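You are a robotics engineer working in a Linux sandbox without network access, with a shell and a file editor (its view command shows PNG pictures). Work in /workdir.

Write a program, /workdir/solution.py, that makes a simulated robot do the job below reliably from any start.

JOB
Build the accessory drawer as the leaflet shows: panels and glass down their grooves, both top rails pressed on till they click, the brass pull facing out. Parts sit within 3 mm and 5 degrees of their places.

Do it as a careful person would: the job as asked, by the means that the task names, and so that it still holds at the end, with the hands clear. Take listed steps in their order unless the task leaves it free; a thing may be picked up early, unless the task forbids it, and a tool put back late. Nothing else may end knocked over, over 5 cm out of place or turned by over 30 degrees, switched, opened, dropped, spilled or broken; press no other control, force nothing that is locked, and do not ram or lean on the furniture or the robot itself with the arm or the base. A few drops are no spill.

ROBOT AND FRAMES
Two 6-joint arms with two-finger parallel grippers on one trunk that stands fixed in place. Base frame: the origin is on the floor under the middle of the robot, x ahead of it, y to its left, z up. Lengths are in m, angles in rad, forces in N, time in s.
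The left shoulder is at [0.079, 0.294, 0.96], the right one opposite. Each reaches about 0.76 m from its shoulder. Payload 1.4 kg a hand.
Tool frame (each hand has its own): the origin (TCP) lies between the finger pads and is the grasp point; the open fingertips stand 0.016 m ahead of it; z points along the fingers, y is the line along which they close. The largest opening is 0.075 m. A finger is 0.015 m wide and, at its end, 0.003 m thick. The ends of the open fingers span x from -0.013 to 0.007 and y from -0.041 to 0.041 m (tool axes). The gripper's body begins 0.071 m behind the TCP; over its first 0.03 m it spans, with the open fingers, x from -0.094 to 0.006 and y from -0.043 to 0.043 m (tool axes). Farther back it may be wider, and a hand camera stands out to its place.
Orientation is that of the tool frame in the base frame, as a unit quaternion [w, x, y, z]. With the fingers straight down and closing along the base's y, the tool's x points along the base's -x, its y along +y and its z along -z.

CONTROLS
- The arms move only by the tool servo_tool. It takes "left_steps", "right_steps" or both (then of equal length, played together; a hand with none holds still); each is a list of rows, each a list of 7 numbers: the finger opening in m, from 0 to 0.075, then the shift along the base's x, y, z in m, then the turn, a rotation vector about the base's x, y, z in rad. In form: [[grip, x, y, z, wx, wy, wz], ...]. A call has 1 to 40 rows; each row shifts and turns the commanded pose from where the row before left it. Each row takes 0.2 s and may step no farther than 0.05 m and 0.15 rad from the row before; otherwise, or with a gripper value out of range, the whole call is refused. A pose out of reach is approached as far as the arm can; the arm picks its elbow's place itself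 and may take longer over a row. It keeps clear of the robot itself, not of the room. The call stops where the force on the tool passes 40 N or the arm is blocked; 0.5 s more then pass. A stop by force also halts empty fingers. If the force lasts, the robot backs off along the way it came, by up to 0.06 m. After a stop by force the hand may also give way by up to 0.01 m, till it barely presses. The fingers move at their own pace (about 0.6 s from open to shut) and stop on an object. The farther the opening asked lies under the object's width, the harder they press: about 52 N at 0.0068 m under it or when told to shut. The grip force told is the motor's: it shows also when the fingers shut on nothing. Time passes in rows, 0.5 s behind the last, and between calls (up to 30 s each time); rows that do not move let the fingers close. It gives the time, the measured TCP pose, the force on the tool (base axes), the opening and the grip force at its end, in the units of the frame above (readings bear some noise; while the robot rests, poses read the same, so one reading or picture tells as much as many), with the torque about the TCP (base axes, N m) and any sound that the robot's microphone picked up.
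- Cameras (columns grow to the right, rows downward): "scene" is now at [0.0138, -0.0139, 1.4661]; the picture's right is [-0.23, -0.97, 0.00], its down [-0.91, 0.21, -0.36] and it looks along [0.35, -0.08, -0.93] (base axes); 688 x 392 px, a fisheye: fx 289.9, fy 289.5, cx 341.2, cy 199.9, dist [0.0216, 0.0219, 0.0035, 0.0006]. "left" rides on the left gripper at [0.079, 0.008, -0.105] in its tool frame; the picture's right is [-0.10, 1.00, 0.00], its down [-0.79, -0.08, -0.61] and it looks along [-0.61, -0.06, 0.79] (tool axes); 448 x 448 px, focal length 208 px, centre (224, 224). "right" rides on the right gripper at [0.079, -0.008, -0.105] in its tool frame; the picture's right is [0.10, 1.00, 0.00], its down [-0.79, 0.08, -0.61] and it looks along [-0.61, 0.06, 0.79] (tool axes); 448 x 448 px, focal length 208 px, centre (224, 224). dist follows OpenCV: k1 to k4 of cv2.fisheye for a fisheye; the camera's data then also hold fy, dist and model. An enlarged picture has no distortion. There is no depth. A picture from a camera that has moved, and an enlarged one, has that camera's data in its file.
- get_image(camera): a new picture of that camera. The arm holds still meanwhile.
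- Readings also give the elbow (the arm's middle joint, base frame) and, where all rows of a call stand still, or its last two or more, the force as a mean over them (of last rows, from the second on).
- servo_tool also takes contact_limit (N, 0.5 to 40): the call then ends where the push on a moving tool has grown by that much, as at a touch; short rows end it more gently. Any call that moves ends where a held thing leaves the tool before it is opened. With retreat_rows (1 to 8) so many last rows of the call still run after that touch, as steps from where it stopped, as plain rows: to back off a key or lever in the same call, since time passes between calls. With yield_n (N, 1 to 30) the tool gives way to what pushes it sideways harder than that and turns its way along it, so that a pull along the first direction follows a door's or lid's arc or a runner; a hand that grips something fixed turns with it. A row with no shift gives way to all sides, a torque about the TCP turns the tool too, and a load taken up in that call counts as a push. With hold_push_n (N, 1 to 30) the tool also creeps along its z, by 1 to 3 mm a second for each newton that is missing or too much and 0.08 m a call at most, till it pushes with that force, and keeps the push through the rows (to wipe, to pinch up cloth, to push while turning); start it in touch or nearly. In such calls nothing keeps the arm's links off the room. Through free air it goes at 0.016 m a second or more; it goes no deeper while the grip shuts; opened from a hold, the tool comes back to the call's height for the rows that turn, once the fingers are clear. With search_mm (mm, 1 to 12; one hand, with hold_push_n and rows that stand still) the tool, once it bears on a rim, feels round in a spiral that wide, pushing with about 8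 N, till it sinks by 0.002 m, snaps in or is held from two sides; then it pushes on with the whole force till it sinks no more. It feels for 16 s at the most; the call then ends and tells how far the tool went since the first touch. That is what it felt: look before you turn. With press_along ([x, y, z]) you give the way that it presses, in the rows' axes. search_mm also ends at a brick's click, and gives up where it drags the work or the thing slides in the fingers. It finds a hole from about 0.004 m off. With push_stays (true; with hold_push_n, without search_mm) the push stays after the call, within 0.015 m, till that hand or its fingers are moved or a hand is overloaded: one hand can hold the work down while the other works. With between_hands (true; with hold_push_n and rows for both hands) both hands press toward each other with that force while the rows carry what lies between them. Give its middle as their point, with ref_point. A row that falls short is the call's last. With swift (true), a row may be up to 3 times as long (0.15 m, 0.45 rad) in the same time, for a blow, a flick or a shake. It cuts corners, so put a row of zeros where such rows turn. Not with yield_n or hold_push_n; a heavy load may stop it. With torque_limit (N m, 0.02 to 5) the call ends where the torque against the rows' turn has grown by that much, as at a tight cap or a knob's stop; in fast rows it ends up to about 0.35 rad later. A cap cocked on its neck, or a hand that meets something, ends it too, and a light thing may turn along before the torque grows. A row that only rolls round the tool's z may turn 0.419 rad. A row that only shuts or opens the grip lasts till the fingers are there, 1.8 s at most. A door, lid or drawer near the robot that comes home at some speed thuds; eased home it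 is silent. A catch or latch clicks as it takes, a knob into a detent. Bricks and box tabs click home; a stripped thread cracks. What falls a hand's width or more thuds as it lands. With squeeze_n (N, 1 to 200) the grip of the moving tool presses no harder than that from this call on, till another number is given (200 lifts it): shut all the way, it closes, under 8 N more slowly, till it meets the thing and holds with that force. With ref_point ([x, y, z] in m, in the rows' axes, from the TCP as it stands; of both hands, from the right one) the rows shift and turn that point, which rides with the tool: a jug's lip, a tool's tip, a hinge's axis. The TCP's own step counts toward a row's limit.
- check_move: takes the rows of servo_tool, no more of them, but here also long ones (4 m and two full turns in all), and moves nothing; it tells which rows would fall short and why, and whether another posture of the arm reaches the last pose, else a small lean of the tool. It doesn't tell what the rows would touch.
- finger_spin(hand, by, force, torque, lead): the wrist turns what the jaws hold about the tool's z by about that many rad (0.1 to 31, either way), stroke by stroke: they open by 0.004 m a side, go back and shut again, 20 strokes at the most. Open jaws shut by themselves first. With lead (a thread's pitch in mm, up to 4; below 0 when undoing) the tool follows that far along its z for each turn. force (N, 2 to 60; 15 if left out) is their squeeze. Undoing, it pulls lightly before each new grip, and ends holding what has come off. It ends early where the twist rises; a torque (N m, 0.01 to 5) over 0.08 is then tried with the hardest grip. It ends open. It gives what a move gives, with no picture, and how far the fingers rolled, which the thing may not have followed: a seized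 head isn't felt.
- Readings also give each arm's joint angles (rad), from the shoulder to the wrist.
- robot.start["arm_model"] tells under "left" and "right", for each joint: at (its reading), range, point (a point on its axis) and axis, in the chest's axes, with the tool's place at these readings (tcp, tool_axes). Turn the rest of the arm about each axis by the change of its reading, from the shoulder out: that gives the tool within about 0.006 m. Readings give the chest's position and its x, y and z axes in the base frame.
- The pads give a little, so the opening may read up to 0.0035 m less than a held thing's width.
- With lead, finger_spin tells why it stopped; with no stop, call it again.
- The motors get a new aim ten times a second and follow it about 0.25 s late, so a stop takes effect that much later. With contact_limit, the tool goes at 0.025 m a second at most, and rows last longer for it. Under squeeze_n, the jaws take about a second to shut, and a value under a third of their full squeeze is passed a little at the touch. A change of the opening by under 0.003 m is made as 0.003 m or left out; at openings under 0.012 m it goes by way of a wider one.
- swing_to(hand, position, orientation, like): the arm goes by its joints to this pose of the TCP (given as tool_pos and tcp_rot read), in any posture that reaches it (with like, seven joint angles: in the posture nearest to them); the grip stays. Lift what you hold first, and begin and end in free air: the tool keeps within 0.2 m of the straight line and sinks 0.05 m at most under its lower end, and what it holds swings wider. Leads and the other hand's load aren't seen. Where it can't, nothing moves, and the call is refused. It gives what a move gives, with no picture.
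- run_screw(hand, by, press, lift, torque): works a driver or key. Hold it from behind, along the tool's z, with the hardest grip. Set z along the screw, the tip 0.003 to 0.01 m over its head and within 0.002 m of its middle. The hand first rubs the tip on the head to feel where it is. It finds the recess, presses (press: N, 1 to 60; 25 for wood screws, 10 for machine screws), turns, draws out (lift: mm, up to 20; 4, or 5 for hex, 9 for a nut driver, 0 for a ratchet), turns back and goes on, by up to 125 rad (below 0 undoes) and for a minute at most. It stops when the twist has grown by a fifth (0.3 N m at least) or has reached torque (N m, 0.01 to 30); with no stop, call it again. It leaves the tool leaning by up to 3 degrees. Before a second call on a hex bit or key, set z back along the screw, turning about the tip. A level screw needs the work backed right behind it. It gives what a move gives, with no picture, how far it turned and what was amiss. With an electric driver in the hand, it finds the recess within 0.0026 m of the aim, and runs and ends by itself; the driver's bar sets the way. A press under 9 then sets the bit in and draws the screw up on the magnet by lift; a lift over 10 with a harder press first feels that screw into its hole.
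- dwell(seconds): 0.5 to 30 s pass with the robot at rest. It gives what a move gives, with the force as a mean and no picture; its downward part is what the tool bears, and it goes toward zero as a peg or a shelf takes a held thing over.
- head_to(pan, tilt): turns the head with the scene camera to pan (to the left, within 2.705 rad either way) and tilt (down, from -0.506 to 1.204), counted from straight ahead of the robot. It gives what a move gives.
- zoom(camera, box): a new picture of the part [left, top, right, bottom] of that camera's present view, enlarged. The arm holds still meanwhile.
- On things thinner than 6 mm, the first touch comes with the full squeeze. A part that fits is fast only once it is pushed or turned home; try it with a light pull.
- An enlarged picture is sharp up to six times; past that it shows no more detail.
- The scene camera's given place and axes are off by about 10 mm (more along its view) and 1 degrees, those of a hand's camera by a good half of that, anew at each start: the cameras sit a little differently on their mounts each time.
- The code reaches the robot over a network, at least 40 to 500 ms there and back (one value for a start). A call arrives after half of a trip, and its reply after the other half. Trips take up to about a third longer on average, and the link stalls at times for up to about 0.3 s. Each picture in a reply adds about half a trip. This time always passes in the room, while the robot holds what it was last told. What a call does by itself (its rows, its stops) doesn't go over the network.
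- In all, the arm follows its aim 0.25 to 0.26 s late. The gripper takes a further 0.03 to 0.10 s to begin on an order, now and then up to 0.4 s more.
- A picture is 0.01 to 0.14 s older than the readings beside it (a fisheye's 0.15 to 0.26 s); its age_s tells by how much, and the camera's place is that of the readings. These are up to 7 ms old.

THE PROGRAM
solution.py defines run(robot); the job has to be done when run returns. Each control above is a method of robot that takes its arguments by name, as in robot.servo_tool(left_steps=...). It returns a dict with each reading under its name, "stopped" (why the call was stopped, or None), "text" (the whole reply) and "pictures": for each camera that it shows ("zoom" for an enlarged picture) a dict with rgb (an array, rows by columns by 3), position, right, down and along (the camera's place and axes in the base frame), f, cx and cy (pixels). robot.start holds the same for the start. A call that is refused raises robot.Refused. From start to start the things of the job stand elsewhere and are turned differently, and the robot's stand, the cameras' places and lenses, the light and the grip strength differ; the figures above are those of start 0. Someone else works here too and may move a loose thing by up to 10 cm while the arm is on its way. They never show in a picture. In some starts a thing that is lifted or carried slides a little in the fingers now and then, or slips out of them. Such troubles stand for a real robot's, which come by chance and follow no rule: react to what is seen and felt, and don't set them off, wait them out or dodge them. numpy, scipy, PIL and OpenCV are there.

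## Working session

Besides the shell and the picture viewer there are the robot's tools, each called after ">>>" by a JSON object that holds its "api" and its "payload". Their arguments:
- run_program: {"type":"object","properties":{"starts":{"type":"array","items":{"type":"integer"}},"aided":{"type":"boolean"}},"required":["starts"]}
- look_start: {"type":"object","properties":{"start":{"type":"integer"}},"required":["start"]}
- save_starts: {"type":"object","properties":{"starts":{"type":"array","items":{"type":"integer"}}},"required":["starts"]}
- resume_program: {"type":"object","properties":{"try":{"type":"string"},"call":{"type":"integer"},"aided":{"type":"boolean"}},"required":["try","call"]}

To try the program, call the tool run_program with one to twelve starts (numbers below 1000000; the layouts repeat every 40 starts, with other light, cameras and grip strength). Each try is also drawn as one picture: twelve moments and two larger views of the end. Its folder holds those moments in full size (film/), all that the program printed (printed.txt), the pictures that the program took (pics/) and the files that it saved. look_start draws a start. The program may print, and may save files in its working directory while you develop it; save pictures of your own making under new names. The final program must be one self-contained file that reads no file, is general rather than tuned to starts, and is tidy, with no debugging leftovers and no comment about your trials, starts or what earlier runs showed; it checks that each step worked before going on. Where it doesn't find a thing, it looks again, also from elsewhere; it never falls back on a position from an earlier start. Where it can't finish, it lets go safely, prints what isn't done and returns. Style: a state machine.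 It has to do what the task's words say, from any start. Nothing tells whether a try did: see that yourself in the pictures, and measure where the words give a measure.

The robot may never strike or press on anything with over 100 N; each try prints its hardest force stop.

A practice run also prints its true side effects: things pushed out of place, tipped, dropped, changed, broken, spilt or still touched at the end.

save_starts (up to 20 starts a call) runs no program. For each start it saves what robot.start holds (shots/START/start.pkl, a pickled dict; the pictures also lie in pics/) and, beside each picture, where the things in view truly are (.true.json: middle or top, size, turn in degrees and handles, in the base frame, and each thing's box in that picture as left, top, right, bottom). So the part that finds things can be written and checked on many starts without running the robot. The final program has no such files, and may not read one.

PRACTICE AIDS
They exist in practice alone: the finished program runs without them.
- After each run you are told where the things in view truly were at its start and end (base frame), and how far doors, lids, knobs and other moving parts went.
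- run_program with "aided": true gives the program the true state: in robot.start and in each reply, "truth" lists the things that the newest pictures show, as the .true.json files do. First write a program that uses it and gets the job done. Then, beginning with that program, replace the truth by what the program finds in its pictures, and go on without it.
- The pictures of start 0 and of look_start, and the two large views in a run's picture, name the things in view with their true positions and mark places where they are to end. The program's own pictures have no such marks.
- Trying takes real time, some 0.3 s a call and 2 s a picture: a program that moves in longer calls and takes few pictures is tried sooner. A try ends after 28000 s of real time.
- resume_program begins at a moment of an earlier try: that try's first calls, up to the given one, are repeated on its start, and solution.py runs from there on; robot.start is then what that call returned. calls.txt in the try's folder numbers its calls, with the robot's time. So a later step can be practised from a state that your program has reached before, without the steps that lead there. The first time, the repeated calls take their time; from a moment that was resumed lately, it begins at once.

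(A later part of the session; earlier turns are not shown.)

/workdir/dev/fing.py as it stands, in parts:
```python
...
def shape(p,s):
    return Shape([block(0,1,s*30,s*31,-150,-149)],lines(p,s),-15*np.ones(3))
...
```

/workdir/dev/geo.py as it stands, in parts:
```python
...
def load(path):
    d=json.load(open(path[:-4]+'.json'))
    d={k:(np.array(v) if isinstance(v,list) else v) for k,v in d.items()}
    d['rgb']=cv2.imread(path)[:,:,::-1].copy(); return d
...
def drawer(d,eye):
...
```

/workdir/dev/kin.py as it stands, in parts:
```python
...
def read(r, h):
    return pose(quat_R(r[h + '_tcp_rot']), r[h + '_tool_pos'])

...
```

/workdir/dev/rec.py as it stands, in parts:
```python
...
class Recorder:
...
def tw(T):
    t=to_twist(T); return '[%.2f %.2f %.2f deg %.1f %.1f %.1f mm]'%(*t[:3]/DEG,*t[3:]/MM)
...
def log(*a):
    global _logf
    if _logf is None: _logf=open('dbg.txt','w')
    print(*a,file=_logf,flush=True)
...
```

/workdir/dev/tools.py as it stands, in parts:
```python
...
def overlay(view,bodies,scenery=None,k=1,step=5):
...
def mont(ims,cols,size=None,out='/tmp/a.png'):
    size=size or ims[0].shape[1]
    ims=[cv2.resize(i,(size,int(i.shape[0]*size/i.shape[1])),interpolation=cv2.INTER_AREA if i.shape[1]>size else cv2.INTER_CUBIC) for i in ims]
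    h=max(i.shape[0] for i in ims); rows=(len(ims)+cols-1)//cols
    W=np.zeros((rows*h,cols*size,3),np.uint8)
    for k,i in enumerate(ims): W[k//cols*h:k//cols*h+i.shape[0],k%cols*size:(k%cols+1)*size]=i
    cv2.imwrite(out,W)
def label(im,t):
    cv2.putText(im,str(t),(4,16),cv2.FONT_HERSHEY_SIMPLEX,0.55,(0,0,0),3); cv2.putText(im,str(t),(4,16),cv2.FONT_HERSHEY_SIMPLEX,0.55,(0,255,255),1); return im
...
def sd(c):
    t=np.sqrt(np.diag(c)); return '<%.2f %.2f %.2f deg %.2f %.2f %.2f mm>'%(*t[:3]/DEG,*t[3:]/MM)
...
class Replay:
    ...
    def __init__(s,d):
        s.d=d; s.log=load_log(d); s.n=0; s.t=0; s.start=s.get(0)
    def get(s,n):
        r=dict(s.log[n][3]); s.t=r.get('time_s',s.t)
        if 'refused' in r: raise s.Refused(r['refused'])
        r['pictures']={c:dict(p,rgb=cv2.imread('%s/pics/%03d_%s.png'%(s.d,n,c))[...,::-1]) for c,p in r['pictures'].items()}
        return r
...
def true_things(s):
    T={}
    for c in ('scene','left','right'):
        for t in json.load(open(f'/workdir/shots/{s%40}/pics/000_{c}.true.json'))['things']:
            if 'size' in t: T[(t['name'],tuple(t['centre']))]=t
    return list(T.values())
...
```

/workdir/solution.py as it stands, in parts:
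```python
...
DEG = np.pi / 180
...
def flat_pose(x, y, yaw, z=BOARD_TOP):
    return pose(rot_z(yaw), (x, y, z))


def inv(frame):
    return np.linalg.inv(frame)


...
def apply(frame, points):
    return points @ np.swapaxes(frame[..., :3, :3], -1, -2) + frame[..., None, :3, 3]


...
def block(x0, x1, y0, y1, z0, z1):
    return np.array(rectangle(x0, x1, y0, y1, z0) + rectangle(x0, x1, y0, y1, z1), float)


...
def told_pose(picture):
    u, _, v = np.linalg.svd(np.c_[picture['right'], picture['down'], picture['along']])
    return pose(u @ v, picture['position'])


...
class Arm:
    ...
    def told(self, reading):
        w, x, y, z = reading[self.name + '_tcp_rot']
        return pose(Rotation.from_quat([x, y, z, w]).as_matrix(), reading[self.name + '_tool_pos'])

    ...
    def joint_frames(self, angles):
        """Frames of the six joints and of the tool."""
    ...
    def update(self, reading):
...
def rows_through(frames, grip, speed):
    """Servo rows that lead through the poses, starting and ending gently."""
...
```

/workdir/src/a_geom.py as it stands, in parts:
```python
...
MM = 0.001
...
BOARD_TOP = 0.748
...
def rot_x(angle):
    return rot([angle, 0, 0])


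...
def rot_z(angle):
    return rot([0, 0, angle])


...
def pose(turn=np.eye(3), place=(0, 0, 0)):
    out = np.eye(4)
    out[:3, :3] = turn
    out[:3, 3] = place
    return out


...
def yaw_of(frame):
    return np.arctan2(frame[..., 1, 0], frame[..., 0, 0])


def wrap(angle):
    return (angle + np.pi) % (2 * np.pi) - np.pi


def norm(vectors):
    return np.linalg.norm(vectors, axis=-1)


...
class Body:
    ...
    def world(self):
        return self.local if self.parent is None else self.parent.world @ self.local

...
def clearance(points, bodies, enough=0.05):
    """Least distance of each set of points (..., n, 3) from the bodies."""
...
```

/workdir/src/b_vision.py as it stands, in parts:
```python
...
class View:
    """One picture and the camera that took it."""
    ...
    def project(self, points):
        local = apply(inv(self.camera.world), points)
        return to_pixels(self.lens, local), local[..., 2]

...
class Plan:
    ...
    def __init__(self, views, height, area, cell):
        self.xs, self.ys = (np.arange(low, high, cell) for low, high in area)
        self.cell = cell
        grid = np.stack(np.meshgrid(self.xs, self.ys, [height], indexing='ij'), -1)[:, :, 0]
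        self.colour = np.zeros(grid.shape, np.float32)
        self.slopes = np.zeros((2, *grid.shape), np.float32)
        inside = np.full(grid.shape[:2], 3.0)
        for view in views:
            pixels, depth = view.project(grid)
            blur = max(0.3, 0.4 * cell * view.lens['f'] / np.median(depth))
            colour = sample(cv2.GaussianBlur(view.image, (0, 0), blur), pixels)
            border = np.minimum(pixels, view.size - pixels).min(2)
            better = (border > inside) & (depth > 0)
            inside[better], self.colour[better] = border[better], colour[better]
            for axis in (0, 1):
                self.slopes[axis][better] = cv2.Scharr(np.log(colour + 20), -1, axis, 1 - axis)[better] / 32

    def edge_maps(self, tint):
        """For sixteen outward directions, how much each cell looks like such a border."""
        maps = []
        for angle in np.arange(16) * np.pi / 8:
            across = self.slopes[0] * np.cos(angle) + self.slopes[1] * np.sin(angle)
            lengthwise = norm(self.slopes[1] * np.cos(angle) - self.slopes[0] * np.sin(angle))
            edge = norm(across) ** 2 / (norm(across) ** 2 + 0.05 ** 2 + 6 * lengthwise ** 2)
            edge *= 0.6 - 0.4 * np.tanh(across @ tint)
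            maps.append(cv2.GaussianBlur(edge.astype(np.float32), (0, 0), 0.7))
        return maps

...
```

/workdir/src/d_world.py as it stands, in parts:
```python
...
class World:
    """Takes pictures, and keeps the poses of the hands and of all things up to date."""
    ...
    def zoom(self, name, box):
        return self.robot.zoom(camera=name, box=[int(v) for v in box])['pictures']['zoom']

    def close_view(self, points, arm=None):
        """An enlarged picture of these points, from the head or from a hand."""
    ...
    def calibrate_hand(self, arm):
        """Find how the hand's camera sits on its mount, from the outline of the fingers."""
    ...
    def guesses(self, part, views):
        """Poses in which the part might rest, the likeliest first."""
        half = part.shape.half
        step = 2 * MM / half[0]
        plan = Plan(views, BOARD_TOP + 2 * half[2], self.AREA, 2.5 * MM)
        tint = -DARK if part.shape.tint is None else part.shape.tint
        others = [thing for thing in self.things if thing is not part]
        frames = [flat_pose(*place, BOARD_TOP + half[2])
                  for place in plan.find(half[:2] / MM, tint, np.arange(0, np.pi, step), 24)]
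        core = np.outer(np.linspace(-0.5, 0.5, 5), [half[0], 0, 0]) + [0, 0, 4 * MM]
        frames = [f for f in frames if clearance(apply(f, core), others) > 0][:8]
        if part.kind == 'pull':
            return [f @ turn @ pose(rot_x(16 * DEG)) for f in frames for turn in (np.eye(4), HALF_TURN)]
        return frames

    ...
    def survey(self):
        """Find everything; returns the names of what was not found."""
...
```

```bash
cd /workdir && cat > dev/e5.py <<'E'
def run(robot):
    robot=Recorder(robot)
    w=World(robot)
    ok=[w.calibrate_hand(a) for a in w.arms]
    log(ok,[tw(inv(a.lens and inv(a.told(robot.start))@told_pose(a.lens))@a.camera.local) for a in w.arms])
    rows={a.name:rows_through([a.joint_frames(a.angles+(a.rest_angles-a.angles)*t)[-1] for t in np.linspace(0,1,20)],0.04,0.22) for a in w.arms}
    n=max(map(len,rows.values()))
    r=robot.servo_tool(**{h+'_steps':v+[[0.04,0,0,0,0,0,0]]*(n-len(v)) for h,v in rows.items()})
    r=robot.head_to(pan=0,tilt=1.06)
    for a in w.arms: a.update(r)
    w.survey()
    tr=robot.get_image(camera='scene')['truth']
    for t in tr:
        if t['name'] in('brass pull','top rail'):
            w.close_view(apply(flat_pose(*t['centre'][:2],t['yaw']*DEG,t['centre'][2]),block(*np.outer(t['size'],[-.5,.5]).ravel())))
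    robot.dwell(seconds=5)
E
cat src/*.py dev/rec.py dev/e5.py > solution.py
```

```text
(no output)
```

>>> {"api": "run_program", "payload": {"starts": [41,42,43,44,45,46,48,49,50,51,52,54], "aided": true}}

```text
start 41: the program ran to its end; ended at 16 s after 16 calls; force stops 0; side effects: none; picture: runs/009_start41/film.png
truly, at the start (base frame, m): drawer floor middle [0.478, -0.057, 0.796], turned -87.0 degrees; side panel middle [0.458, 0.181, 0.784], turned -89.0 degrees; side panel middle [0.457, 0.246, 0.784], turned -89.0 degrees; back panel middle [0.437, -0.314, 0.784], turned 1.0 degrees; glass pane middle [0.436, -0.249, 0.784], turned 1.0 degrees; brass pull middle [0.256, -0.067, 0.755], turned -118.0 degrees; top rail middle [0.423, 0.38, 0.757], turned 125.0 degrees; top rail middle [0.444, -0.435, 0.759], turned 61.0 degrees; grey work board middle [0.432, -0.034, 0.752], turned -89.0 degrees
truly, at the end (base frame, m): drawer floor middle [0.478, -0.057, 0.796], turned -87.0 degrees; side panel middle [0.458, 0.181, 0.784], turned -89.0 degrees; side panel middle [0.457, 0.246, 0.784], turned -89.0 degrees; back panel middle [0.437, -0.314, 0.784], turned 1.0 degrees; glass pane middle [0.436, -0.249, 0.784], turned 1.0 degrees; brass pull middle [0.256, -0.067, 0.755], turned -118.0 degrees; top rail middle [0.423, 0.38, 0.757], turned 125.0 degrees; top rail middle [0.444, -0.435, 0.759], turned 61.0 degrees

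start 42: the program ran to its end; ended at 26 s after 16 calls; force stops 0; side effects: none; picture: runs/009_start42/film.png
truly, at the start (base frame, m): drawer floor middle [0.423, -0.042, 0.796], turned -91.0 degrees; side panel middle [0.458, 0.172, 0.784], turned -91.0 degrees; side panel middle [0.46, 0.237, 0.784], turned -91.0 degrees; back panel middle [0.416, -0.322, 0.784], turned -1.0 degrees; glass pane middle [0.418, -0.257, 0.784], turned -1.0 degrees; brass pull middle [0.32, 0.222, 0.756], turned -78.0 degrees; top rail middle [0.44, 0.322, 0.762], turned 76.0 degrees; top rail middle [0.446, -0.467, 0.756], turned -121.0 degrees; grey work board middle [0.423, -0.042, 0.752], turned -91.0 degrees
truly, at the end (base frame, m): drawer floor middle [0.423, -0.042, 0.796], turned -91.0 degrees; side panel middle [0.458, 0.172, 0.784], turned -91.0 degrees; side panel middle [0.46, 0.237, 0.784], turned -91.0 degrees; back panel middle [0.416, -0.322, 0.784], turned -1.0 degrees; glass pane middle [0.418, -0.257, 0.784], turned -1.0 degrees; brass pull middle [0.32, 0.222, 0.756], turned -78.0 degrees; top rail middle [0.44, 0.322, 0.762], turned 76.0 degrees; top rail middle [0.446, -0.467, 0.756], turned -121.0 degrees

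start 43: the program ran to its end; ended at 18 s after 16 calls; force stops 0; side effects: none; picture: runs/009_start43/film.png
truly, at the start (base frame, m): drawer floor middle [0.425, -0.141, 0.796], turned -91.0 degrees; side panel middle [0.457, 0.074, 0.784], turned -91.0 degrees; side panel middle [0.458, 0.139, 0.784], turned -91.0 degrees; back panel middle [0.422, -0.421, 0.784], turned -1.0 degrees; glass pane middle [0.423, -0.356, 0.784], turned -1.0 degrees; brass pull middle [0.269, -0.2, 0.756], turned -47.0 degrees; top rail middle [0.426, 0.286, 0.756], turned 124.0 degrees; top rail middle [0.386, -0.567, 0.754], turned 62.0 degrees; grey work board middle [0.425, -0.141, 0.752], turned -91.0 degrees
truly, at the end (base frame, m): drawer floor middle [0.425, -0.141, 0.796], turned -91.0 degrees; side panel middle [0.457, 0.074, 0.784], turned -91.0 degrees; side panel middle [0.458, 0.139, 0.784], turned -91.0 degrees; back panel middle [0.422, -0.421, 0.784], turned -1.0 degrees; glass pane middle [0.423, -0.356, 0.784], turned -1.0 degrees; brass pull middle [0.269, -0.2, 0.756], turned -47.0 degrees; top rail middle [0.426, 0.286, 0.756], turned 124.0 degrees; top rail middle [0.386, -0.567, 0.754], turned 62.0 degrees

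start 44: the program ran to its end; ended at 20 s after 16 calls; force stops 0; side effects: none; picture: runs/009_start44/film.png
truly, at the start (base frame, m): drawer floor middle [0.389, -0.028, 0.796], turned -179.0 degrees; side panel middle [0.397, 0.141, 0.784], turned -89.0 degrees; side panel middle [0.396, 0.206, 0.784], turned -89.0 degrees; back panel middle [0.371, -0.355, 0.784], turned 1.0 degrees; glass pane middle [0.37, -0.29, 0.784], turned 1.0 degrees; brass pull middle [0.246, 0.304, 0.756], turned 25.0 degrees; top rail middle [0.414, 0.359, 0.754], turned -112.0 degrees; top rail middle [0.337, -0.415, 0.762], turned -89.0 degrees; grey work board middle [0.369, -0.075, 0.752], turned -89.0 degrees; olive lounge shorts middle [0.699, 0.184, 0.77], its own corners (two of the hem, then the upper outer ends) [[0.748, 0.176, 0.741], [0.744, 0.287, 0.741], [0.628, 0.309, 0.744], [0.602, 0.168, 0.743]], the middle of its top edge [0.676, 0.266, 0.741], 19% lying open; white lounge t-shirt middle [0.688, -0.133, 0.784], its own corners (two of the hem, then the upper outer ends) [[0.782, -0.125, 0.743], [0.678, -0.151, 0.742], [0.769, -0.004, 0.752], [0.757, -0.192, 0.741]], the middle of its top edge [0.578, -0.101, 0.745], 12% lying open
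truly, at the end (base frame, m): drawer floor middle [0.389, -0.028, 0.796], turned -179.0 degrees; side panel middle [0.397, 0.141, 0.784], turned -89.0 degrees; side panel middle [0.396, 0.206, 0.784], turned -89.0 degrees; back panel middle [0.371, -0.355, 0.784], turned 1.0 degrees; glass pane middle [0.37, -0.29, 0.784], turned 1.0 degrees; brass pull middle [0.246, 0.304, 0.756], turned 25.0 degrees; top rail middle [0.414, 0.359, 0.754], turned -112.0 degrees; top rail middle [0.337, -0.415, 0.762], turned -89.0 degrees

start 45: the program ran to its end; ended at 18 s after 16 calls; force stops 0; side effects: none; picture: runs/009_start45/film.png
truly, at the start (base frame, m): drawer floor middle [0.429, -0.092, 0.796], turned -91.0 degrees; side panel middle [0.463, 0.123, 0.784], turned -91.0 degrees; side panel middle [0.463, 0.188, 0.784], turned -91.0 degrees; back panel middle [0.425, -0.372, 0.784], turned -1.0 degrees; glass pane middle [0.426, -0.307, 0.784], turned -1.0 degrees; brass pull middle [0.274, 0.118, 0.758], turned -154.0 degrees; top rail middle [0.459, 0.319, 0.758], turned 35.0 degrees; top rail middle [0.454, -0.451, 0.762], turned -105.0 degrees; grey work board middle [0.429, -0.092, 0.752], turned -91.0 degrees
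truly, at the end (base frame, m): drawer floor middle [0.429, -0.092, 0.796], turned -91.0 degrees; side panel middle [0.463, 0.123, 0.784], turned -91.0 degrees; side panel middle [0.463, 0.188, 0.784], turned -91.0 degrees; back panel middle [0.425, -0.372, 0.784], turned -1.0 degrees; glass pane middle [0.426, -0.307, 0.784], turned -1.0 degrees; brass pull middle [0.274, 0.118, 0.758], turned -154.0 degrees; top rail middle [0.459, 0.319, 0.758], turned 35.0 degrees; top rail middle [0.454, -0.451, 0.762], turned -105.0 degrees

start 46: the program ran to its end; ended at 18 s after 16 calls; force stops 0; side effects: none; picture: runs/009_start46/film.png
truly, at the start (base frame, m): drawer floor middle [0.54, -0.123, 0.796], turned -90.0 degrees; side panel middle [0.57, 0.092, 0.784], turned -90.0 degrees; side panel middle [0.569, 0.157, 0.784], turned -90.0 degrees; back panel middle [0.54, -0.403, 0.784], turned 0.0 degrees; glass pane middle [0.54, -0.338, 0.784], turned 0.0 degrees; brass pull middle [0.51, 0.288, 0.756], turned -113.0 degrees; top rail middle [0.539, 0.232, 0.762], turned -90.0 degrees; top rail middle [0.493, -0.452, 0.76], turned -95.0 degrees
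truly, at the end (base frame, m): drawer floor middle [0.54, -0.123, 0.796], turned -90.0 degrees; side panel middle [0.57, 0.092, 0.784], turned -90.0 degrees; side panel middle [0.569, 0.157, 0.784], turned -90.0 degrees; back panel middle [0.54, -0.403, 0.784], turned 0.0 degrees; glass pane middle [0.54, -0.338, 0.784], turned 0.0 degrees; brass pull middle [0.51, 0.288, 0.756], turned -113.0 degrees; top rail middle [0.539, 0.232, 0.762], turned -90.0 degrees; top rail middle [0.493, -0.452, 0.76], turned -95.0 degrees

start 48: the program ran to its end; ended at 16 s after 16 calls; force stops 0; side effects: none; picture: runs/009_start48/film.png
truly, at the start (base frame, m): drawer floor middle [0.395, -0.02, 0.796], turned 17.0 degrees; side panel middle [0.415, 0.176, 0.784], turned -90.0 degrees; side panel middle [0.414, 0.241, 0.784], turned -90.0 degrees; back panel middle [0.389, -0.319, 0.784], turned 0.0 degrees; glass pane middle [0.389, -0.254, 0.784], turned 0.0 degrees; brass pull middle [0.251, 0.167, 0.756], turned -168.0 degrees; top rail middle [0.397, 0.392, 0.755], turned -131.0 degrees; top rail middle [0.39, -0.472, 0.755], turned -156.0 degrees; grey work board middle [0.387, -0.039, 0.752], turned -90.0 degrees
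truly, at the end (base frame, m): drawer floor middle [0.395, -0.02, 0.796], turned 17.0 degrees; side panel middle [0.415, 0.176, 0.784], turned -90.0 degrees; side panel middle [0.414, 0.241, 0.784], turned -90.0 degrees; back panel middle [0.389, -0.319, 0.784], turned 0.0 degrees; glass pane middle [0.389, -0.254, 0.784], turned 0.0 degrees; brass pull middle [0.251, 0.167, 0.756], turned -168.0 degrees; top rail middle [0.397, 0.392, 0.755], turned -131.0 degrees; top rail middle [0.39, -0.472, 0.755], turned -156.0 degrees

start 49: the program ran to its end; ended at 24 s after 16 calls; force stops 0; side effects: none; picture: runs/009_start49/film.png
truly, at the start (base frame, m): drawer floor middle [0.41, -0.123, 0.796], turned 79.0 degrees; side panel middle [0.419, 0.111, 0.784], turned -90.0 degrees; side panel middle [0.419, 0.176, 0.784], turned -90.0 degrees; back panel middle [0.384, -0.383, 0.784], turned 0.0 degrees; glass pane middle [0.385, -0.318, 0.784], turned 0.0 degrees; brass pull middle [0.232, 0.098, 0.756], turned 18.0 degrees; top rail middle [0.404, 0.339, 0.755], turned 38.0 degrees; top rail middle [0.371, -0.514, 0.754], turned -176.0 degrees; grey work board middle [0.387, -0.103, 0.752], turned -90.0 degrees; white lounge t-shirt middle [0.688, -0.182, 0.784], its own corners (two of the hem, then the upper outer ends) [[0.782, -0.174, 0.743], [0.678, -0.2, 0.742], [0.769, -0.053, 0.752], [0.757, -0.242, 0.741]], the middle of its top edge [0.578, -0.15, 0.745], 12% lying open; olive lounge shorts middle [0.699, 0.135, 0.77], its own corners (two of the hem, then the upper outer ends) [[0.748, 0.126, 0.741], [0.744, 0.237, 0.741], [0.627, 0.26, 0.744], [0.602, 0.118, 0.743]], the middle of its top edge [0.676, 0.216, 0.741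], 19% lying open
truly, at the end (base frame, m): drawer floor middle [0.41, -0.123, 0.796], turned 79.0 degrees; side panel middle [0.419, 0.111, 0.784], turned -90.0 degrees; side panel middle [0.419, 0.176, 0.784], turned -90.0 degrees; back panel middle [0.384, -0.383, 0.784], turned 0.0 degrees; glass pane middle [0.385, -0.318, 0.784], turned 0.0 degrees; brass pull middle [0.232, 0.098, 0.756], turned 18.0 degrees; top rail middle [0.404, 0.339, 0.755], turned 38.0 degrees; top rail middle [0.371, -0.514, 0.754], turned -176.0 degrees

start 50: the program ran to its end; ended at 21 s after 16 calls; force stops 0; side effects: none; picture: runs/009_start50/film.png
truly, at the start (base frame, m): drawer floor middle [0.367, 0.0, 0.796], turned 178.0 degrees; side panel middle [0.401, 0.241, 0.784], turned -91.0 degrees; side panel middle [0.401, 0.306, 0.784], turned -91.0 degrees; back panel middle [0.365, -0.253, 0.784], turned -1.0 degrees; glass pane middle [0.366, -0.188, 0.784], turned -1.0 degrees; brass pull middle [0.247, 0.23, 0.756], turned 163.0 degrees; top rail middle [0.372, 0.45, 0.756], turned 140.0 degrees; top rail middle [0.348, -0.412, 0.755], turned 126.0 degrees; grey work board middle [0.368, 0.027, 0.752], turned -91.0 degrees
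truly, at the end (base frame, m): drawer floor middle [0.367, 0.0, 0.796], turned 178.0 degrees; side panel middle [0.401, 0.241, 0.784], turned -91.0 degrees; side panel middle [0.401, 0.306, 0.784], turned -91.0 degrees; back panel middle [0.365, -0.253, 0.784], turned -1.0 degrees; glass pane middle [0.366, -0.188, 0.784], turned -1.0 degrees; brass pull middle [0.247, 0.23, 0.756], turned 163.0 degrees; top rail middle [0.372, 0.45, 0.756], turned 140.0 degrees; top rail middle [0.348, -0.412, 0.755], turned 126.0 degrees

start 51: the program ran to its end; ended at 18 s after 16 calls; force stops 0; side effects: none; picture: runs/009_start51/film.png
truly, at the start (base frame, m): drawer floor middle [0.425, -0.19, 0.796], turned -90.0 degrees; side panel middle [0.455, 0.025, 0.784], turned -90.0 degrees; side panel middle [0.455, 0.09, 0.784], turned -90.0 degrees; back panel middle [0.425, -0.47, 0.784], turned 0.0 degrees; glass pane middle [0.425, -0.405, 0.784], turned 0.0 degrees; brass pull middle [0.278, 0.153, 0.756], turned -118.0 degrees; top rail middle [0.419, 0.254, 0.754], turned 125.0 degrees; top rail middle [0.428, -0.601, 0.754], turned 105.0 degrees; grey work board middle [0.425, -0.19, 0.752], turned -90.0 degrees
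truly, at the end (base frame, m): drawer floor middle [0.425, -0.19, 0.796], turned -90.0 degrees; side panel middle [0.455, 0.025, 0.784], turned -90.0 degrees; side panel middle [0.455, 0.09, 0.784], turned -90.0 degrees; back panel middle [0.425, -0.47, 0.784], turned 0.0 degrees; glass pane middle [0.425, -0.405, 0.784], turned 0.0 degrees; brass pull middle [0.278, 0.153, 0.756], turned -118.0 degrees; top rail middle [0.419, 0.254, 0.754], turned 125.0 degrees; top rail middle [0.428, -0.601, 0.754], turned 105.0 degrees

start 52: the program ran to its end; ended at 18 s after 16 calls; force stops 0; side effects: none; picture: runs/009_start52/film.png
truly, at the start (base frame, m): drawer floor middle [0.473, -0.058, 0.796], turned 81.0 degrees; side panel middle [0.468, 0.151, 0.784], turned -90.0 degrees; side panel middle [0.468, 0.216, 0.784], turned -90.0 degrees; back panel middle [0.44, -0.344, 0.784], turned 0.0 degrees; glass pane middle [0.439, -0.279, 0.784], turned 0.0 degrees; brass pull middle [0.297, -0.023, 0.756], turned -3.0 degrees; top rail middle [0.479, 0.363, 0.754], turned -125.0 degrees; top rail middle [0.35, -0.455, 0.76], turned 108.0 degrees; grey work board middle [0.439, -0.064, 0.752], turned -90.0 degrees
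truly, at the end (base frame, m): drawer floor middle [0.473, -0.058, 0.796], turned 81.0 degrees; side panel middle [0.468, 0.151, 0.784], turned -90.0 degrees; side panel middle [0.468, 0.216, 0.784], turned -90.0 degrees; back panel middle [0.44, -0.344, 0.784], turned 0.0 degrees; glass pane middle [0.439, -0.279, 0.784], turned 0.0 degrees; brass pull middle [0.297, -0.023, 0.756], turned -3.0 degrees; top rail middle [0.479, 0.363, 0.754], turned -125.0 degrees; top rail middle [0.35, -0.455, 0.76], turned 108.0 degrees

start 54: the program ran to its end; ended at 16 s after 16 calls; force stops 0; side effects: none; picture: runs/009_start54/film.png
truly, at the start (base frame, m): drawer floor middle [0.468, -0.217, 0.796], turned -77.0 degrees; side panel middle [0.451, 0.02, 0.784], turned -89.0 degrees; side panel middle [0.45, 0.085, 0.784], turned -89.0 degrees; back panel middle [0.433, -0.475, 0.784], turned 1.0 degrees; glass pane middle [0.431, -0.41, 0.784], turned 1.0 degrees; brass pull middle [0.299, 0.096, 0.756], turned -175.0 degrees; top rail middle [0.501, 0.209, 0.754], turned -76.0 degrees; top rail middle [0.355, -0.58, 0.759], turned -85.0 degrees; grey work board middle [0.426, -0.195, 0.752], turned -89.0 degrees
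truly, at the end (base frame, m): drawer floor middle [0.468, -0.217, 0.796], turned -77.0 degrees; side panel middle [0.451, 0.02, 0.784], turned -89.0 degrees; side panel middle [0.45, 0.085, 0.784], turned -89.0 degrees; back panel middle [0.433, -0.475, 0.784], turned 1.0 degrees; glass pane middle [0.431, -0.41, 0.784], turned 1.0 degrees; brass pull middle [0.299, 0.096, 0.756], turned -175.0 degrees; top rail middle [0.501, 0.209, 0.754], turned -76.0 degrees; top rail middle [0.355, -0.58, 0.759], turned -85.0 degrees
```

```bash
cd /workdir && python3 - <<'E'
s=open('src/b_vision.py').read()
a=s.index('    def edge_maps')
s=s[:a]+'''    def blank(self, eye, blocks):
        """Wipe out what the eye sees of these blocks."""
        mask = np.zeros(self.colour.shape[:2], np.uint8)
        for corners in blocks:
            shadow = eye + (corners - eye) * (self.height - eye[2]) / (corners[:, 2:] - eye[2])
            cells = (shadow[:, 1::-1] - [self.ys[0], self.xs[0]]) / self.cell
            cv2.fillConvexPoly(mask, cv2.convexHull(np.round(cells).astype(np.int32)), 1)
        self.slopes[:, cv2.dilate(mask, np.ones((3, 3), np.uint8)) > 0] = 0

    def edge_maps(self, tint):
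        """For sixteen outward directions, how much each cell looks like such a border."""
        maps = []
        for angle in np.arange(16) * np.pi / 8:
            across = self.slopes[0] * np.cos(angle) + self.slopes[1] * np.sin(angle)
            lengthwise = norm(self.slopes[1] * np.cos(angle) - self.slopes[0] * np.sin(angle))
            edge = norm(across) ** 2 / (norm(across) ** 2 + 0.07 ** 2 + 6 * lengthwise ** 2)
            edge *= 0.75 - 0.25 * np.tanh(across @ tint)
            maps.append(cv2.GaussianBlur(edge.astype(np.float32), (0, 0), 0.7))
        return maps

    def find(self, half, tint, yaws, count):
        """Best places (x, y, yaw) of a rectangle whose sides show, and end at its corners."""
        probes = []
        for side, (depth, span) in enumerate([half, half[::-1]] * 2):
            turn, weight = rot_z(side * np.pi / 2), np.sqrt(span)
            inner = np.linspace(-0.85, 0.85, int(1.5 * weight) + 1) * span
            probes += [(turn @ [depth, at, 0], 4 * side, weight / len(inner)) for at in inner]
            probes += [(turn @ [depth, s * (span + beyond), 0], 4 * side, -weight / 10)
                       for s in (-1, 1) for beyond in (10, 20)]
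        pad = int((np.hypot(*half) + 30) * MM / self.cell)
        maps = [np.pad(m, pad) for m in self.edge_maps(tint)]
        rows, columns = self.colour.shape[:2]
        best, best_yaw = np.zeros((2, rows, columns), np.float32)
        for yaw in yaws:
            score, turn = np.zeros((rows, columns), np.float32), rot_z(yaw) * MM / self.cell
            for point, facing, weight in probes:
                i, j = np.round((turn @ point)[:2]).astype(int) + pad
                score += np.float32(weight) * maps[(facing + round(yaw * 8 / np.pi)) % 16][i:i + rows, j:j + columns]
            best_yaw[score > best] = yaw
            best = np.maximum(best, score)
        places = []
        self.scores = []
        for _ in range(count):
            i, j = np.unravel_index(best.argmax(), best.shape)
            places.append((self.xs[i], self.ys[j], best_yaw[i, j]))
            self.scores.append(best[i, j])
            cv2.circle(best, (int(j), int(i)), int(0.02 / self.cell), 0, -1)
        return places


'''
s=s.replace("self.cell = cell\n","self.cell, self.height = cell, height\n")
open('src/b_vision.py','w').write(s)
s=open('src/d_world.py').read()
s=s.replace('''        frames = [flat_pose(*place, BOARD_TOP + half[2])
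                  for place in plan.find(half[:2] / MM, tint, np.arange(0, np.pi, step), 24)]
        core = np.outer(np.linspace(-0.5, 0.5, 5), [half[0], 0, 0]) + [0, 0, 4 * MM]
        frames = [f for f in frames if clearance(apply(f, core), others) > 0][:8]
''','''        plan.blank(self.head.world[:3, 3], np.concatenate([apply(b.world, b.shape.corners) for b in others])[1:])
        frames = [flat_pose(*place, BOARD_TOP + half[2])
                  for place in plan.find(half[:2] / MM, tint, np.arange(0, np.pi, step), 4)]
        self.plan = plan
''')
open('src/d_world.py','w').write(s)
E
cat > /tmp/t4.py <<'E'
exec(open('/workdir/dev/tools.py').read())
bp=World.best_pose
def best_pose(self,body,frames,doubt,views):
    nm=getattr(body,'name','drawer')
    if 'pane' in nm: return bp(self,body,frames,doubt,views)
    if nm=='drawer':
        r=bp(self,body,frames,doubt,views); print(' dr',np.round(r[:2],2),end=''); return r
    out=''
    for k,f in enumerate(frames):
        r=bp(self,body,[f],doubt,views)[0]
        e=min(norm(np.array(t['centre'])[:2]-body.world[:2,3]) for t in tr if t['name'][-4:]==nm[-4:])
        out+=' %s%.1f/%.2f'%('*' if e<.025 else '',self.plan.scores[k*4//len(frames)],r)
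    print('\n   ',nm[:6],out,end='')
    return bp(self,body,frames[:len(frames)//4],doubt,views)
World.best_pose=best_pose
for d in sorted(glob.glob('/workdir/runs/009_*')):
    s=int(d.split('start')[1]); tr=true_things(s)
    R=Replay(d); w=World(R)
    print('\n',s,[w.calibrate_hand(a) for a in w.arms],end='')
    R.servo_tool(); r=R.head_to()
    for a in w.arms: a.update(r)
    try: w.survey()
    except EndOfLog: pass
    print(' yawerr %.0f'%(wrap(yaw_of(w.drawer.world)-[t['yaw'] for t in tr if t['name'][:2]=='dr'][0]*DEG)/DEG),end='')
    e=R.log[-1][3]
    if s<44: print([tw(inv(a.told(R.log[3][3]))@a.told(x)) for a in w.arms[:1] for x in (r,e)])
E
python3 /tmp/t4.py
```

```text
 41 [True, True][ WARN:0@0.298] global loadsave.cpp:275 findDecoder imread_('/workdir/runs/009_start41/pics/005_zoom.png'): can't open/read file: check file path/integrity
Traceback (most recent call last):
  File "/tmp/t4.py", line 22, in <module>
    try: w.survey()
         ~~~~~~~~^^
  File "/workdir/src/d_world.py", line 156, in survey
    views = self.overview()
  File "/workdir/src/d_world.py", line 76, in overview
    return [View(self.zoom('scene', (x, 100, x + 175, 275)), self.head) for x in (130, 260, 390)]
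                 ~~~~~~~~~^^^^^^^^^^^^^^^^^^^^^^^^^^^^^^^^^
  File "/workdir/src/d_world.py", line 59, in zoom
    return self.robot.zoom(camera=name, box=[int(v) for v in box])['pictures']['zoom']
           ~~~~~~~~~~~~~~~^^^^^^^^^^^^^^^^^^^^^^^^^^^^^^^^^^^^^^^^
  File "<string>", line 50, in call
  File "<string>", line 44, in get
TypeError: 'NoneType' object is not subscriptable
```

```bash
cd /workdir && ls runs/009_start41/pics | grep png | tr '\n' ' '; cat runs/009_start41/calls.txt | tr '\n' ';'; for r in runs/00[467]_start2; do echo; ls $r/pics | grep png | tr '\n' ' '; cut -d' ' -f1,4 $r/calls.txt | tr '\n' ';'; done
```

```text
000_left.png 000_right.png 000_scene.png 001_zoom.png 002_zoom.png 006_zoom.png 007_zoom.png 008_zoom.png 009_zoom.png 010_zoom.png 011_zoom.png 012_zoom.png 013_scene.png 014_zoom.png 015_zoom.png 016_zoom.png 1 0.1 s zoom;2 0.2 s zoom;3 3.9 s servo_tool;4 5.2 s head_to;5 5.3 s zoom;6 5.4 s zoom;7 5.6 s zoom;8 9.6 s zoom;9 9.7 s zoom;10 9.8 s zoom;11 10.0 s zoom;12 10.3 s get_image;13 10.4 s zoom;14 10.6 s zoom;15 10.7 s zoom;16 16.4 s dwell;
000_left.png 000_right.png 000_scene.png 001_zoom.png 002_zoom.png 003_zoom.png 004_zoom.png 005_zoom.png 006_zoom.png 007_zoom.png 008_zoom.png 009_zoom.png 010_zoom.png 011_zoom.png 1 zoom;2 zoom;3 zoom;4 zoom;5 zoom;6 zoom;7 zoom;8 zoom;9 zoom;10 zoom;11 zoom;
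000_left.png 000_right.png 000_scene.png 002_right.png 003_zoom.png 004_zoom.png 007_right.png 008_zoom.png 009_zoom.png 011_right.png 012_zoom.png 013_zoom.png 017_right.png 018_zoom.png 022_left.png 023_zoom.png 027_left.png 028_zoom.png 030_left.png 031_zoom.png 032_zoom.png 036_left.png 037_zoom.png 038_zoom.png 041_left.png 042_zoom.png 044_left.png 045_zoom.png 046_zoom.png 1 servo_tool;2 get_image;3 zoom;4 zoom;5 servo_tool;6 get_image;7 zoom;8 zoom;9 servo_tool;10 get_image;11 zoom;12 zoom;13 servo_tool;14 servo_tool;15 get_image;16 zoom;17 servo_tool;18 servo_tool;19 get_image;20 zoom;21 servo_tool;22 servo_tool;23 get_image;24 zoom;25 servo_tool;26 get_image;27 zoom;28 zoom;29 servo_tool;30 servo_tool;31 get_image;32 zoom;33 zoom;34 servo_tool;35 get_image;36 zoom;37 servo_tool;38 get_image;39 zoom;40 zoom;
000_left.png 000_right.png 000_scene.png 004_left.png 005_zoom.png 007_left.png 009_zoom.png 011_zoom.png 013_zoom.png 016_zoom.png 018_zoom.png 019_left.png 020_zoom.png 026_right.png 027_zoom.png 029_right.png 030_zoom.png 031_scene.png 033_scene.png 035_scene.png 037_scene.png 039_scene.png 041_scene.png 044_scene.png 1 servo_tool;2 servo_tool;3 get_image;4 zoom;5 servo_tool;6 get_image;7 zoom;8 servo_tool;9 zoom;10 servo_tool;11 zoom;12 servo_tool;13 zoom;14 servo_tool;15 zoom;16 get_image;17 zoom;18 servo_tool;19 servo_tool;20 servo_tool;21 get_image;22 zoom;23 servo_tool;24 get_image;25 zoom;26 get_image;27 servo_tool;28 get_image;29 servo_tool;30 get_image;31 servo_tool;32 get_image;33 servo_tool;34 get_image;35 servo_tool;36 get_image;37 servo_tool;38 servo_tool;39 get_image;
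```

```bash
cd /workdir && python3 - <<'E'
s=open('dev/tools.py').read()
s=s.replace("s.t=0; s.start=s.get(0)","s.t=0\n        fs=sorted((f for f in os.listdir(d+'/pics') if f.endswith('png') and not f.startswith('000')),key=lambda f:int(f.split('_')[0]))\n        s.files=dict(zip([e[0] for e in s.log[1:] if e[3].get('pictures')],fs)); s.start=s.get(0)")
s=s.replace("'%s/pics/%03d_%s.png'%(s.d,n,c)","s.d+'/pics/'+(s.files[n] if n else '000_%s.png'%c)")
open('dev/tools.py','w').write(s)
E
python3 /tmp/t4.py
```

```text
 41 [True, True] dr [0.87 0.86]
    first   *16.7/0.96 *13.5/0.68 12.8/0.65 *12.4/0.70
    second  *12.4/0.70 11.4/0.62 10.6/0.55 10.6/0.58
    brass   *10.0/0.60 *10.0/0.63 6.6/0.47 6.6/0.46 6.6/0.16 6.6/0.27 6.3/0.14 6.3/0.23 dr [0.8  0.75] yawerr -1['[-0.09 -0.07 0.02 deg 0.0 0.1 -0.0 mm]', '[-0.00 0.00 -0.00 deg 0.0 0.1 -0.0 mm]']

 42 [True, True] dr [0.93 0.93]
    first   *15.4/0.84 14.4/0.72 *13.0/0.75 12.9/0.71
    second  12.9/0.71 12.3/0.67 12.1/0.55 12.0/0.69
    brass   *10.7/0.45 *10.7/0.81 7.0/0.47 7.0/0.39 6.9/0.29 6.9/0.22 6.7/0.54 6.7/0.55 dr [0.85 0.79] yawerr -0['[-0.03 -0.01 -0.16 deg 0.0 -0.0 0.1 mm]', '[-0.03 -0.01 -0.16 deg 0.3 0.3 0.2 mm]']

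 43 [True, True] dr [0.93 0.93]
    first   *17.1/0.71 *13.8/0.98 *13.7/0.97 *12.9/0.57
    second  *13.8/0.98 11.6/0.84 11.3/0.68 11.3/0.62
    brass   *10.1/0.48 *10.1/0.78 7.0/0.28 7.0/0.21 6.2/0.30 6.2/0.44 6.1/0.15 6.1/0.29 dr [0.83 0.77] yawerr 0['[-0.00 0.00 -0.00 deg -0.0 -0.1 0.0 mm]', '[-0.07 0.09 0.01 deg 0.3 -0.1 0.2 mm]']

 44 [True, True] dr [0.77 0.77]
    first   *15.0/0.55 *14.8/0.97 *14.7/0.69 *13.1/0.94
    second  *15.0/0.55 *14.8/0.97 *14.7/0.69 *13.1/0.94
    brass   *10.8/0.48 *10.8/0.45 9.5/0.55 9.5/0.61 7.7/0.28 7.7/0.42 7.6/0.37 7.6/0.48 dr [0.74 0.69] yawerr 1
 45 [True, True] dr [0.92 0.92]
    first   *14.1/0.39 *14.1/0.95 13.4/0.69 12.9/0.68
    second  *14.1/0.39 *14.1/0.95 13.4/0.69 12.9/0.68
    brass   *10.4/0.50 *10.4/0.60 8.1/0.40 8.1/0.19 6.7/0.33 6.7/0.12 6.6/0.26 6.6/0.25 dr [0.77 0.71] yawerr 1
 46 [True, True] dr [0.94 0.93]
    first   *12.9/0.95 11.8/0.55 11.2/0.66 *11.2/0.74
    second  11.8/0.55 *11.2/0.74 11.0/0.58 10.8/0.55
    brass   *11.8/0.33 *11.8/0.57 8.6/0.40 8.6/0.36 6.4/0.59 6.4/0.45 6.2/0.23 6.2/0.53 dr [0.8  0.75] yawerr 1
 48 [True, True] dr [0.93 0.93]
    first   16.3/0.43 *16.1/0.85 14.2/0.77 14.0/0.56
    second  16.3/0.43 *16.1/0.85 14.2/0.77 14.0/0.56
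    brass   *8.6/0.52 *8.6/0.74 7.7/0.21 7.7/0.23 7.0/0.21 7.0/0.26 6.9/0.30 6.9/0.42 dr [0.79 0.73] yawerr 0
 49 [True, True] dr [0.91 0.91]
    first   15.3/0.55 15.2/0.63 *14.9/0.53 *14.4/0.96
    second  15.3/0.55 15.2/0.63 *14.9/0.53 *14.4/0.96
    brass   *10.3/0.71 *10.3/0.63 7.3/0.26 7.3/0.44 7.2/0.15 7.2/0.62 7.2/0.23 7.2/0.61 dr [0.8  0.77] yawerr -1
 50 [True, True] dr [0.81 0.8 ]
    first   *13.2/0.94 *12.2/0.73 11.9/0.57 11.3/0.57
    second  *12.2/0.73 11.9/0.57 11.3/0.57 11.1/0.58
    brass   *8.2/0.82 *8.2/0.59 7.0/0.42 7.0/0.34 6.7/0.22 6.7/0.23 6.3/0.42 6.3/0.60 dr [0.7  0.65] yawerr 1
 51 [True, True] dr [0.93 0.92]
    first   *15.4/0.95 *12.1/0.95 12.0/0.77 11.7/0.72
    second  *12.1/0.95 12.0/0.77 11.6/0.64 11.4/0.67
    brass   *11.1/0.50 *11.1/0.79 7.7/0.22 7.7/0.24 6.6/0.24 6.6/0.25 6.3/0.19 6.3/0.20 dr [0.9  0.85] yawerr 0
 52 [True, True] dr [0.89 0.89]
    first   *14.8/0.87 *14.4/0.49 *11.6/0.78 11.1/0.72
    second  *14.4/0.49 11.0/0.51 *10.5/0.94 10.5/0.40
    brass   *11.9/0.64 *11.9/0.44 6.8/0.26 6.8/0.32 6.6/0.17 6.6/0.24 6.6/0.45 6.6/0.55 dr [0.63 0.6 ] yawerr 0
 54 [True, True] dr [0.94 0.94]
    first   *17.0/0.67 14.4/0.63 *14.2/0.62 *12.5/0.80
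    second  *12.5/0.80 11.9/0.61 11.2/0.42 11.2/0.51
    brass   *11.1/0.56 *11.1/0.57 7.3/0.25 7.3/0.21 6.7/0.25 6.7/0.28 6.4/0.28 6.4/0.28 dr [0.86 0.79] yawerr 0
```

```bash
cd /workdir && cat > /tmp/t5.py <<'E'
exec(open('/workdir/dev/tools.py').read())
ims=[];W=[]
for d in sorted(glob.glob('/workdir/runs/009_*')):
    s=int(d.split('start')[1]); tr=true_things(s)
    R=Replay(d); w=World(R); [w.calibrate_hand(a) for a in w.arms]
    R.servo_tool(); r=R.head_to()
    for a in w.arms: a.update(r)
    parts=w.parts; w.parts=parts[:4]; w.survey(); w.parts=parts
    tr=R.get_image()['truth']; td=[t for t in tr if t['name'][:2]=='dr'][0]
    off=w.drawer.world[:2,3]-td['centre'][:2]
    T=[]
    for t in tr:
        if t['name'] in('brass pull','top rail'):
            pull=t['name'][0]=='b'
            T.append((t,R.zoom()['pictures']['zoom'],flat_pose(*(t['centre'][:2]+off),(t['yaw']+(0 if pull else 90))*DEG,t['centre'][2])@pose(rot_x(16*DEG*pull))))
    class O: start=R.start
    w.robot=None
    W.append((s,w,[R.get(n)['pictures']['zoom'] for n in (5,6,7)],T))
pickle.dump([(s,w.head.local,[b.local for b in w.things],p,T) for s,w,p,T in W],open('/workdir/dev/det.pkl','wb'))
E
python3 /tmp/t5.py; cat >> dev/tools.py <<'E'
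def det_sets():
    class O: start=pickle.load(open('/workdir/shots/0/start.pkl','rb'))
    for s,head,L,pics,T in pickle.load(open('/workdir/dev/det.pkl','rb')):
        w=World(O); w.arms=[]; w.head.local=head
        for p in w.parts[:4]: p.found=True
        for b,l in zip(w.things,L): b.local=l
        yield s,w,[View(p,w.head) for p in pics],[(t,View(p,w.head),f) for t,p,f in T]
def crop(im,view,body,m=15):
    px=view.project(body.box)[0]; c=(px.min(0)+px.max(0))/2; h=(px.max(0)-px.min(0)).max()/2+m
    k=im.shape[0]/view.size[1]
    return cv2.getRectSubPix(im,(int(2*h*k),)*2,tuple(map(float,c*k)))
E
cat > /tmp/t6.py <<'E'
exec(open('/workdir/dev/tools.py').read())
ims=[]
for s,w,views,T in det_sets():
    for t,v,f in T:
        if t['name'][0]!='b': continue
        p=w.parts[-1]
        r2=w.best_pose(p,[f@pose(rot_x(-16*DEG))@HALF_TURN@pose(rot_x(16*DEG))],w.DOUBT['pull'],[v])
        r=w.best_pose(p,[f],w.DOUBT['pull'],[v])
        print(s,t['tilt'],np.round(r+r2,2),tw(inv(f)@p.world),sd(p.cov))
        ims.append(label(crop(overlay(v,[p],w.things,k=3,step=9),v,p),s))
mont(ims,6,330)
E
python3 /tmp/t6.py
```

```text
41 34 [0.64 0.53] [0.63 1.81 -3.46 deg -1.5 -1.6 -2.0 mm] <0.65 1.65 0.32 deg 0.24 0.08 2.94 mm>
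42 16 [0.85 0.66] [-1.34 1.16 0.42 deg -0.4 -1.4 -0.6 mm] <2.01 1.42 0.41 deg 0.67 0.71 2.90 mm>
43 16 [0.77 0.44] [-0.26 0.42 -0.33 deg -0.3 -0.2 -1.9 mm] <0.60 0.83 0.35 deg 1.54 0.65 3.10 mm>
44 16 [0.53 0.54] [-1.39 1.90 1.01 deg -5.0 -0.8 -2.7 mm] <0.88 0.98 0.42 deg 1.80 0.14 3.52 mm>
45 4 [0.63 0.52] [-14.10 -0.04 0.46 deg 4.2 -0.3 -2.1 mm] <1.17 1.12 0.34 deg 1.39 0.20 3.42 mm>
46 16 [0.76 0.45] [1.24 -0.20 0.24 deg -0.1 -2.6 -1.3 mm] <1.51 0.74 0.53 deg 2.00 0.48 3.23 mm>
48 16 [0.7  0.44] [-6.43 -1.91 1.18 deg 0.4 -0.4 -0.9 mm] <0.88 1.05 0.55 deg 1.18 0.94 2.66 mm>
49 16 [0.72 0.43] [-4.05 1.48 -1.07 deg 4.7 1.8 0.7 mm] <0.76 1.25 0.38 deg 1.19 0.53 3.13 mm>
50 16 [0.58 0.6 ] [0.67 0.80 0.28 deg 2.1 0.2 -1.8 mm] <0.75 1.21 0.87 deg 0.55 1.66 2.19 mm>
51 16 [0.87 0.5 ] [0.33 0.09 -0.03 deg 0.1 -0.6 -3.4 mm] <1.75 1.09 0.35 deg 1.13 0.32 2.92 mm>
52 16 [0.73 0.4 ] [-4.17 0.84 0.03 deg 0.3 -0.1 -0.7 mm] <0.86 1.09 0.38 deg 1.38 0.67 3.14 mm>
54 16 [0.66 0.39] [0.31 -1.19 0.67 deg 1.4 -0.7 -1.5 mm] <0.63 0.86 0.47 deg 1.43 1.14 2.93 mm>
```

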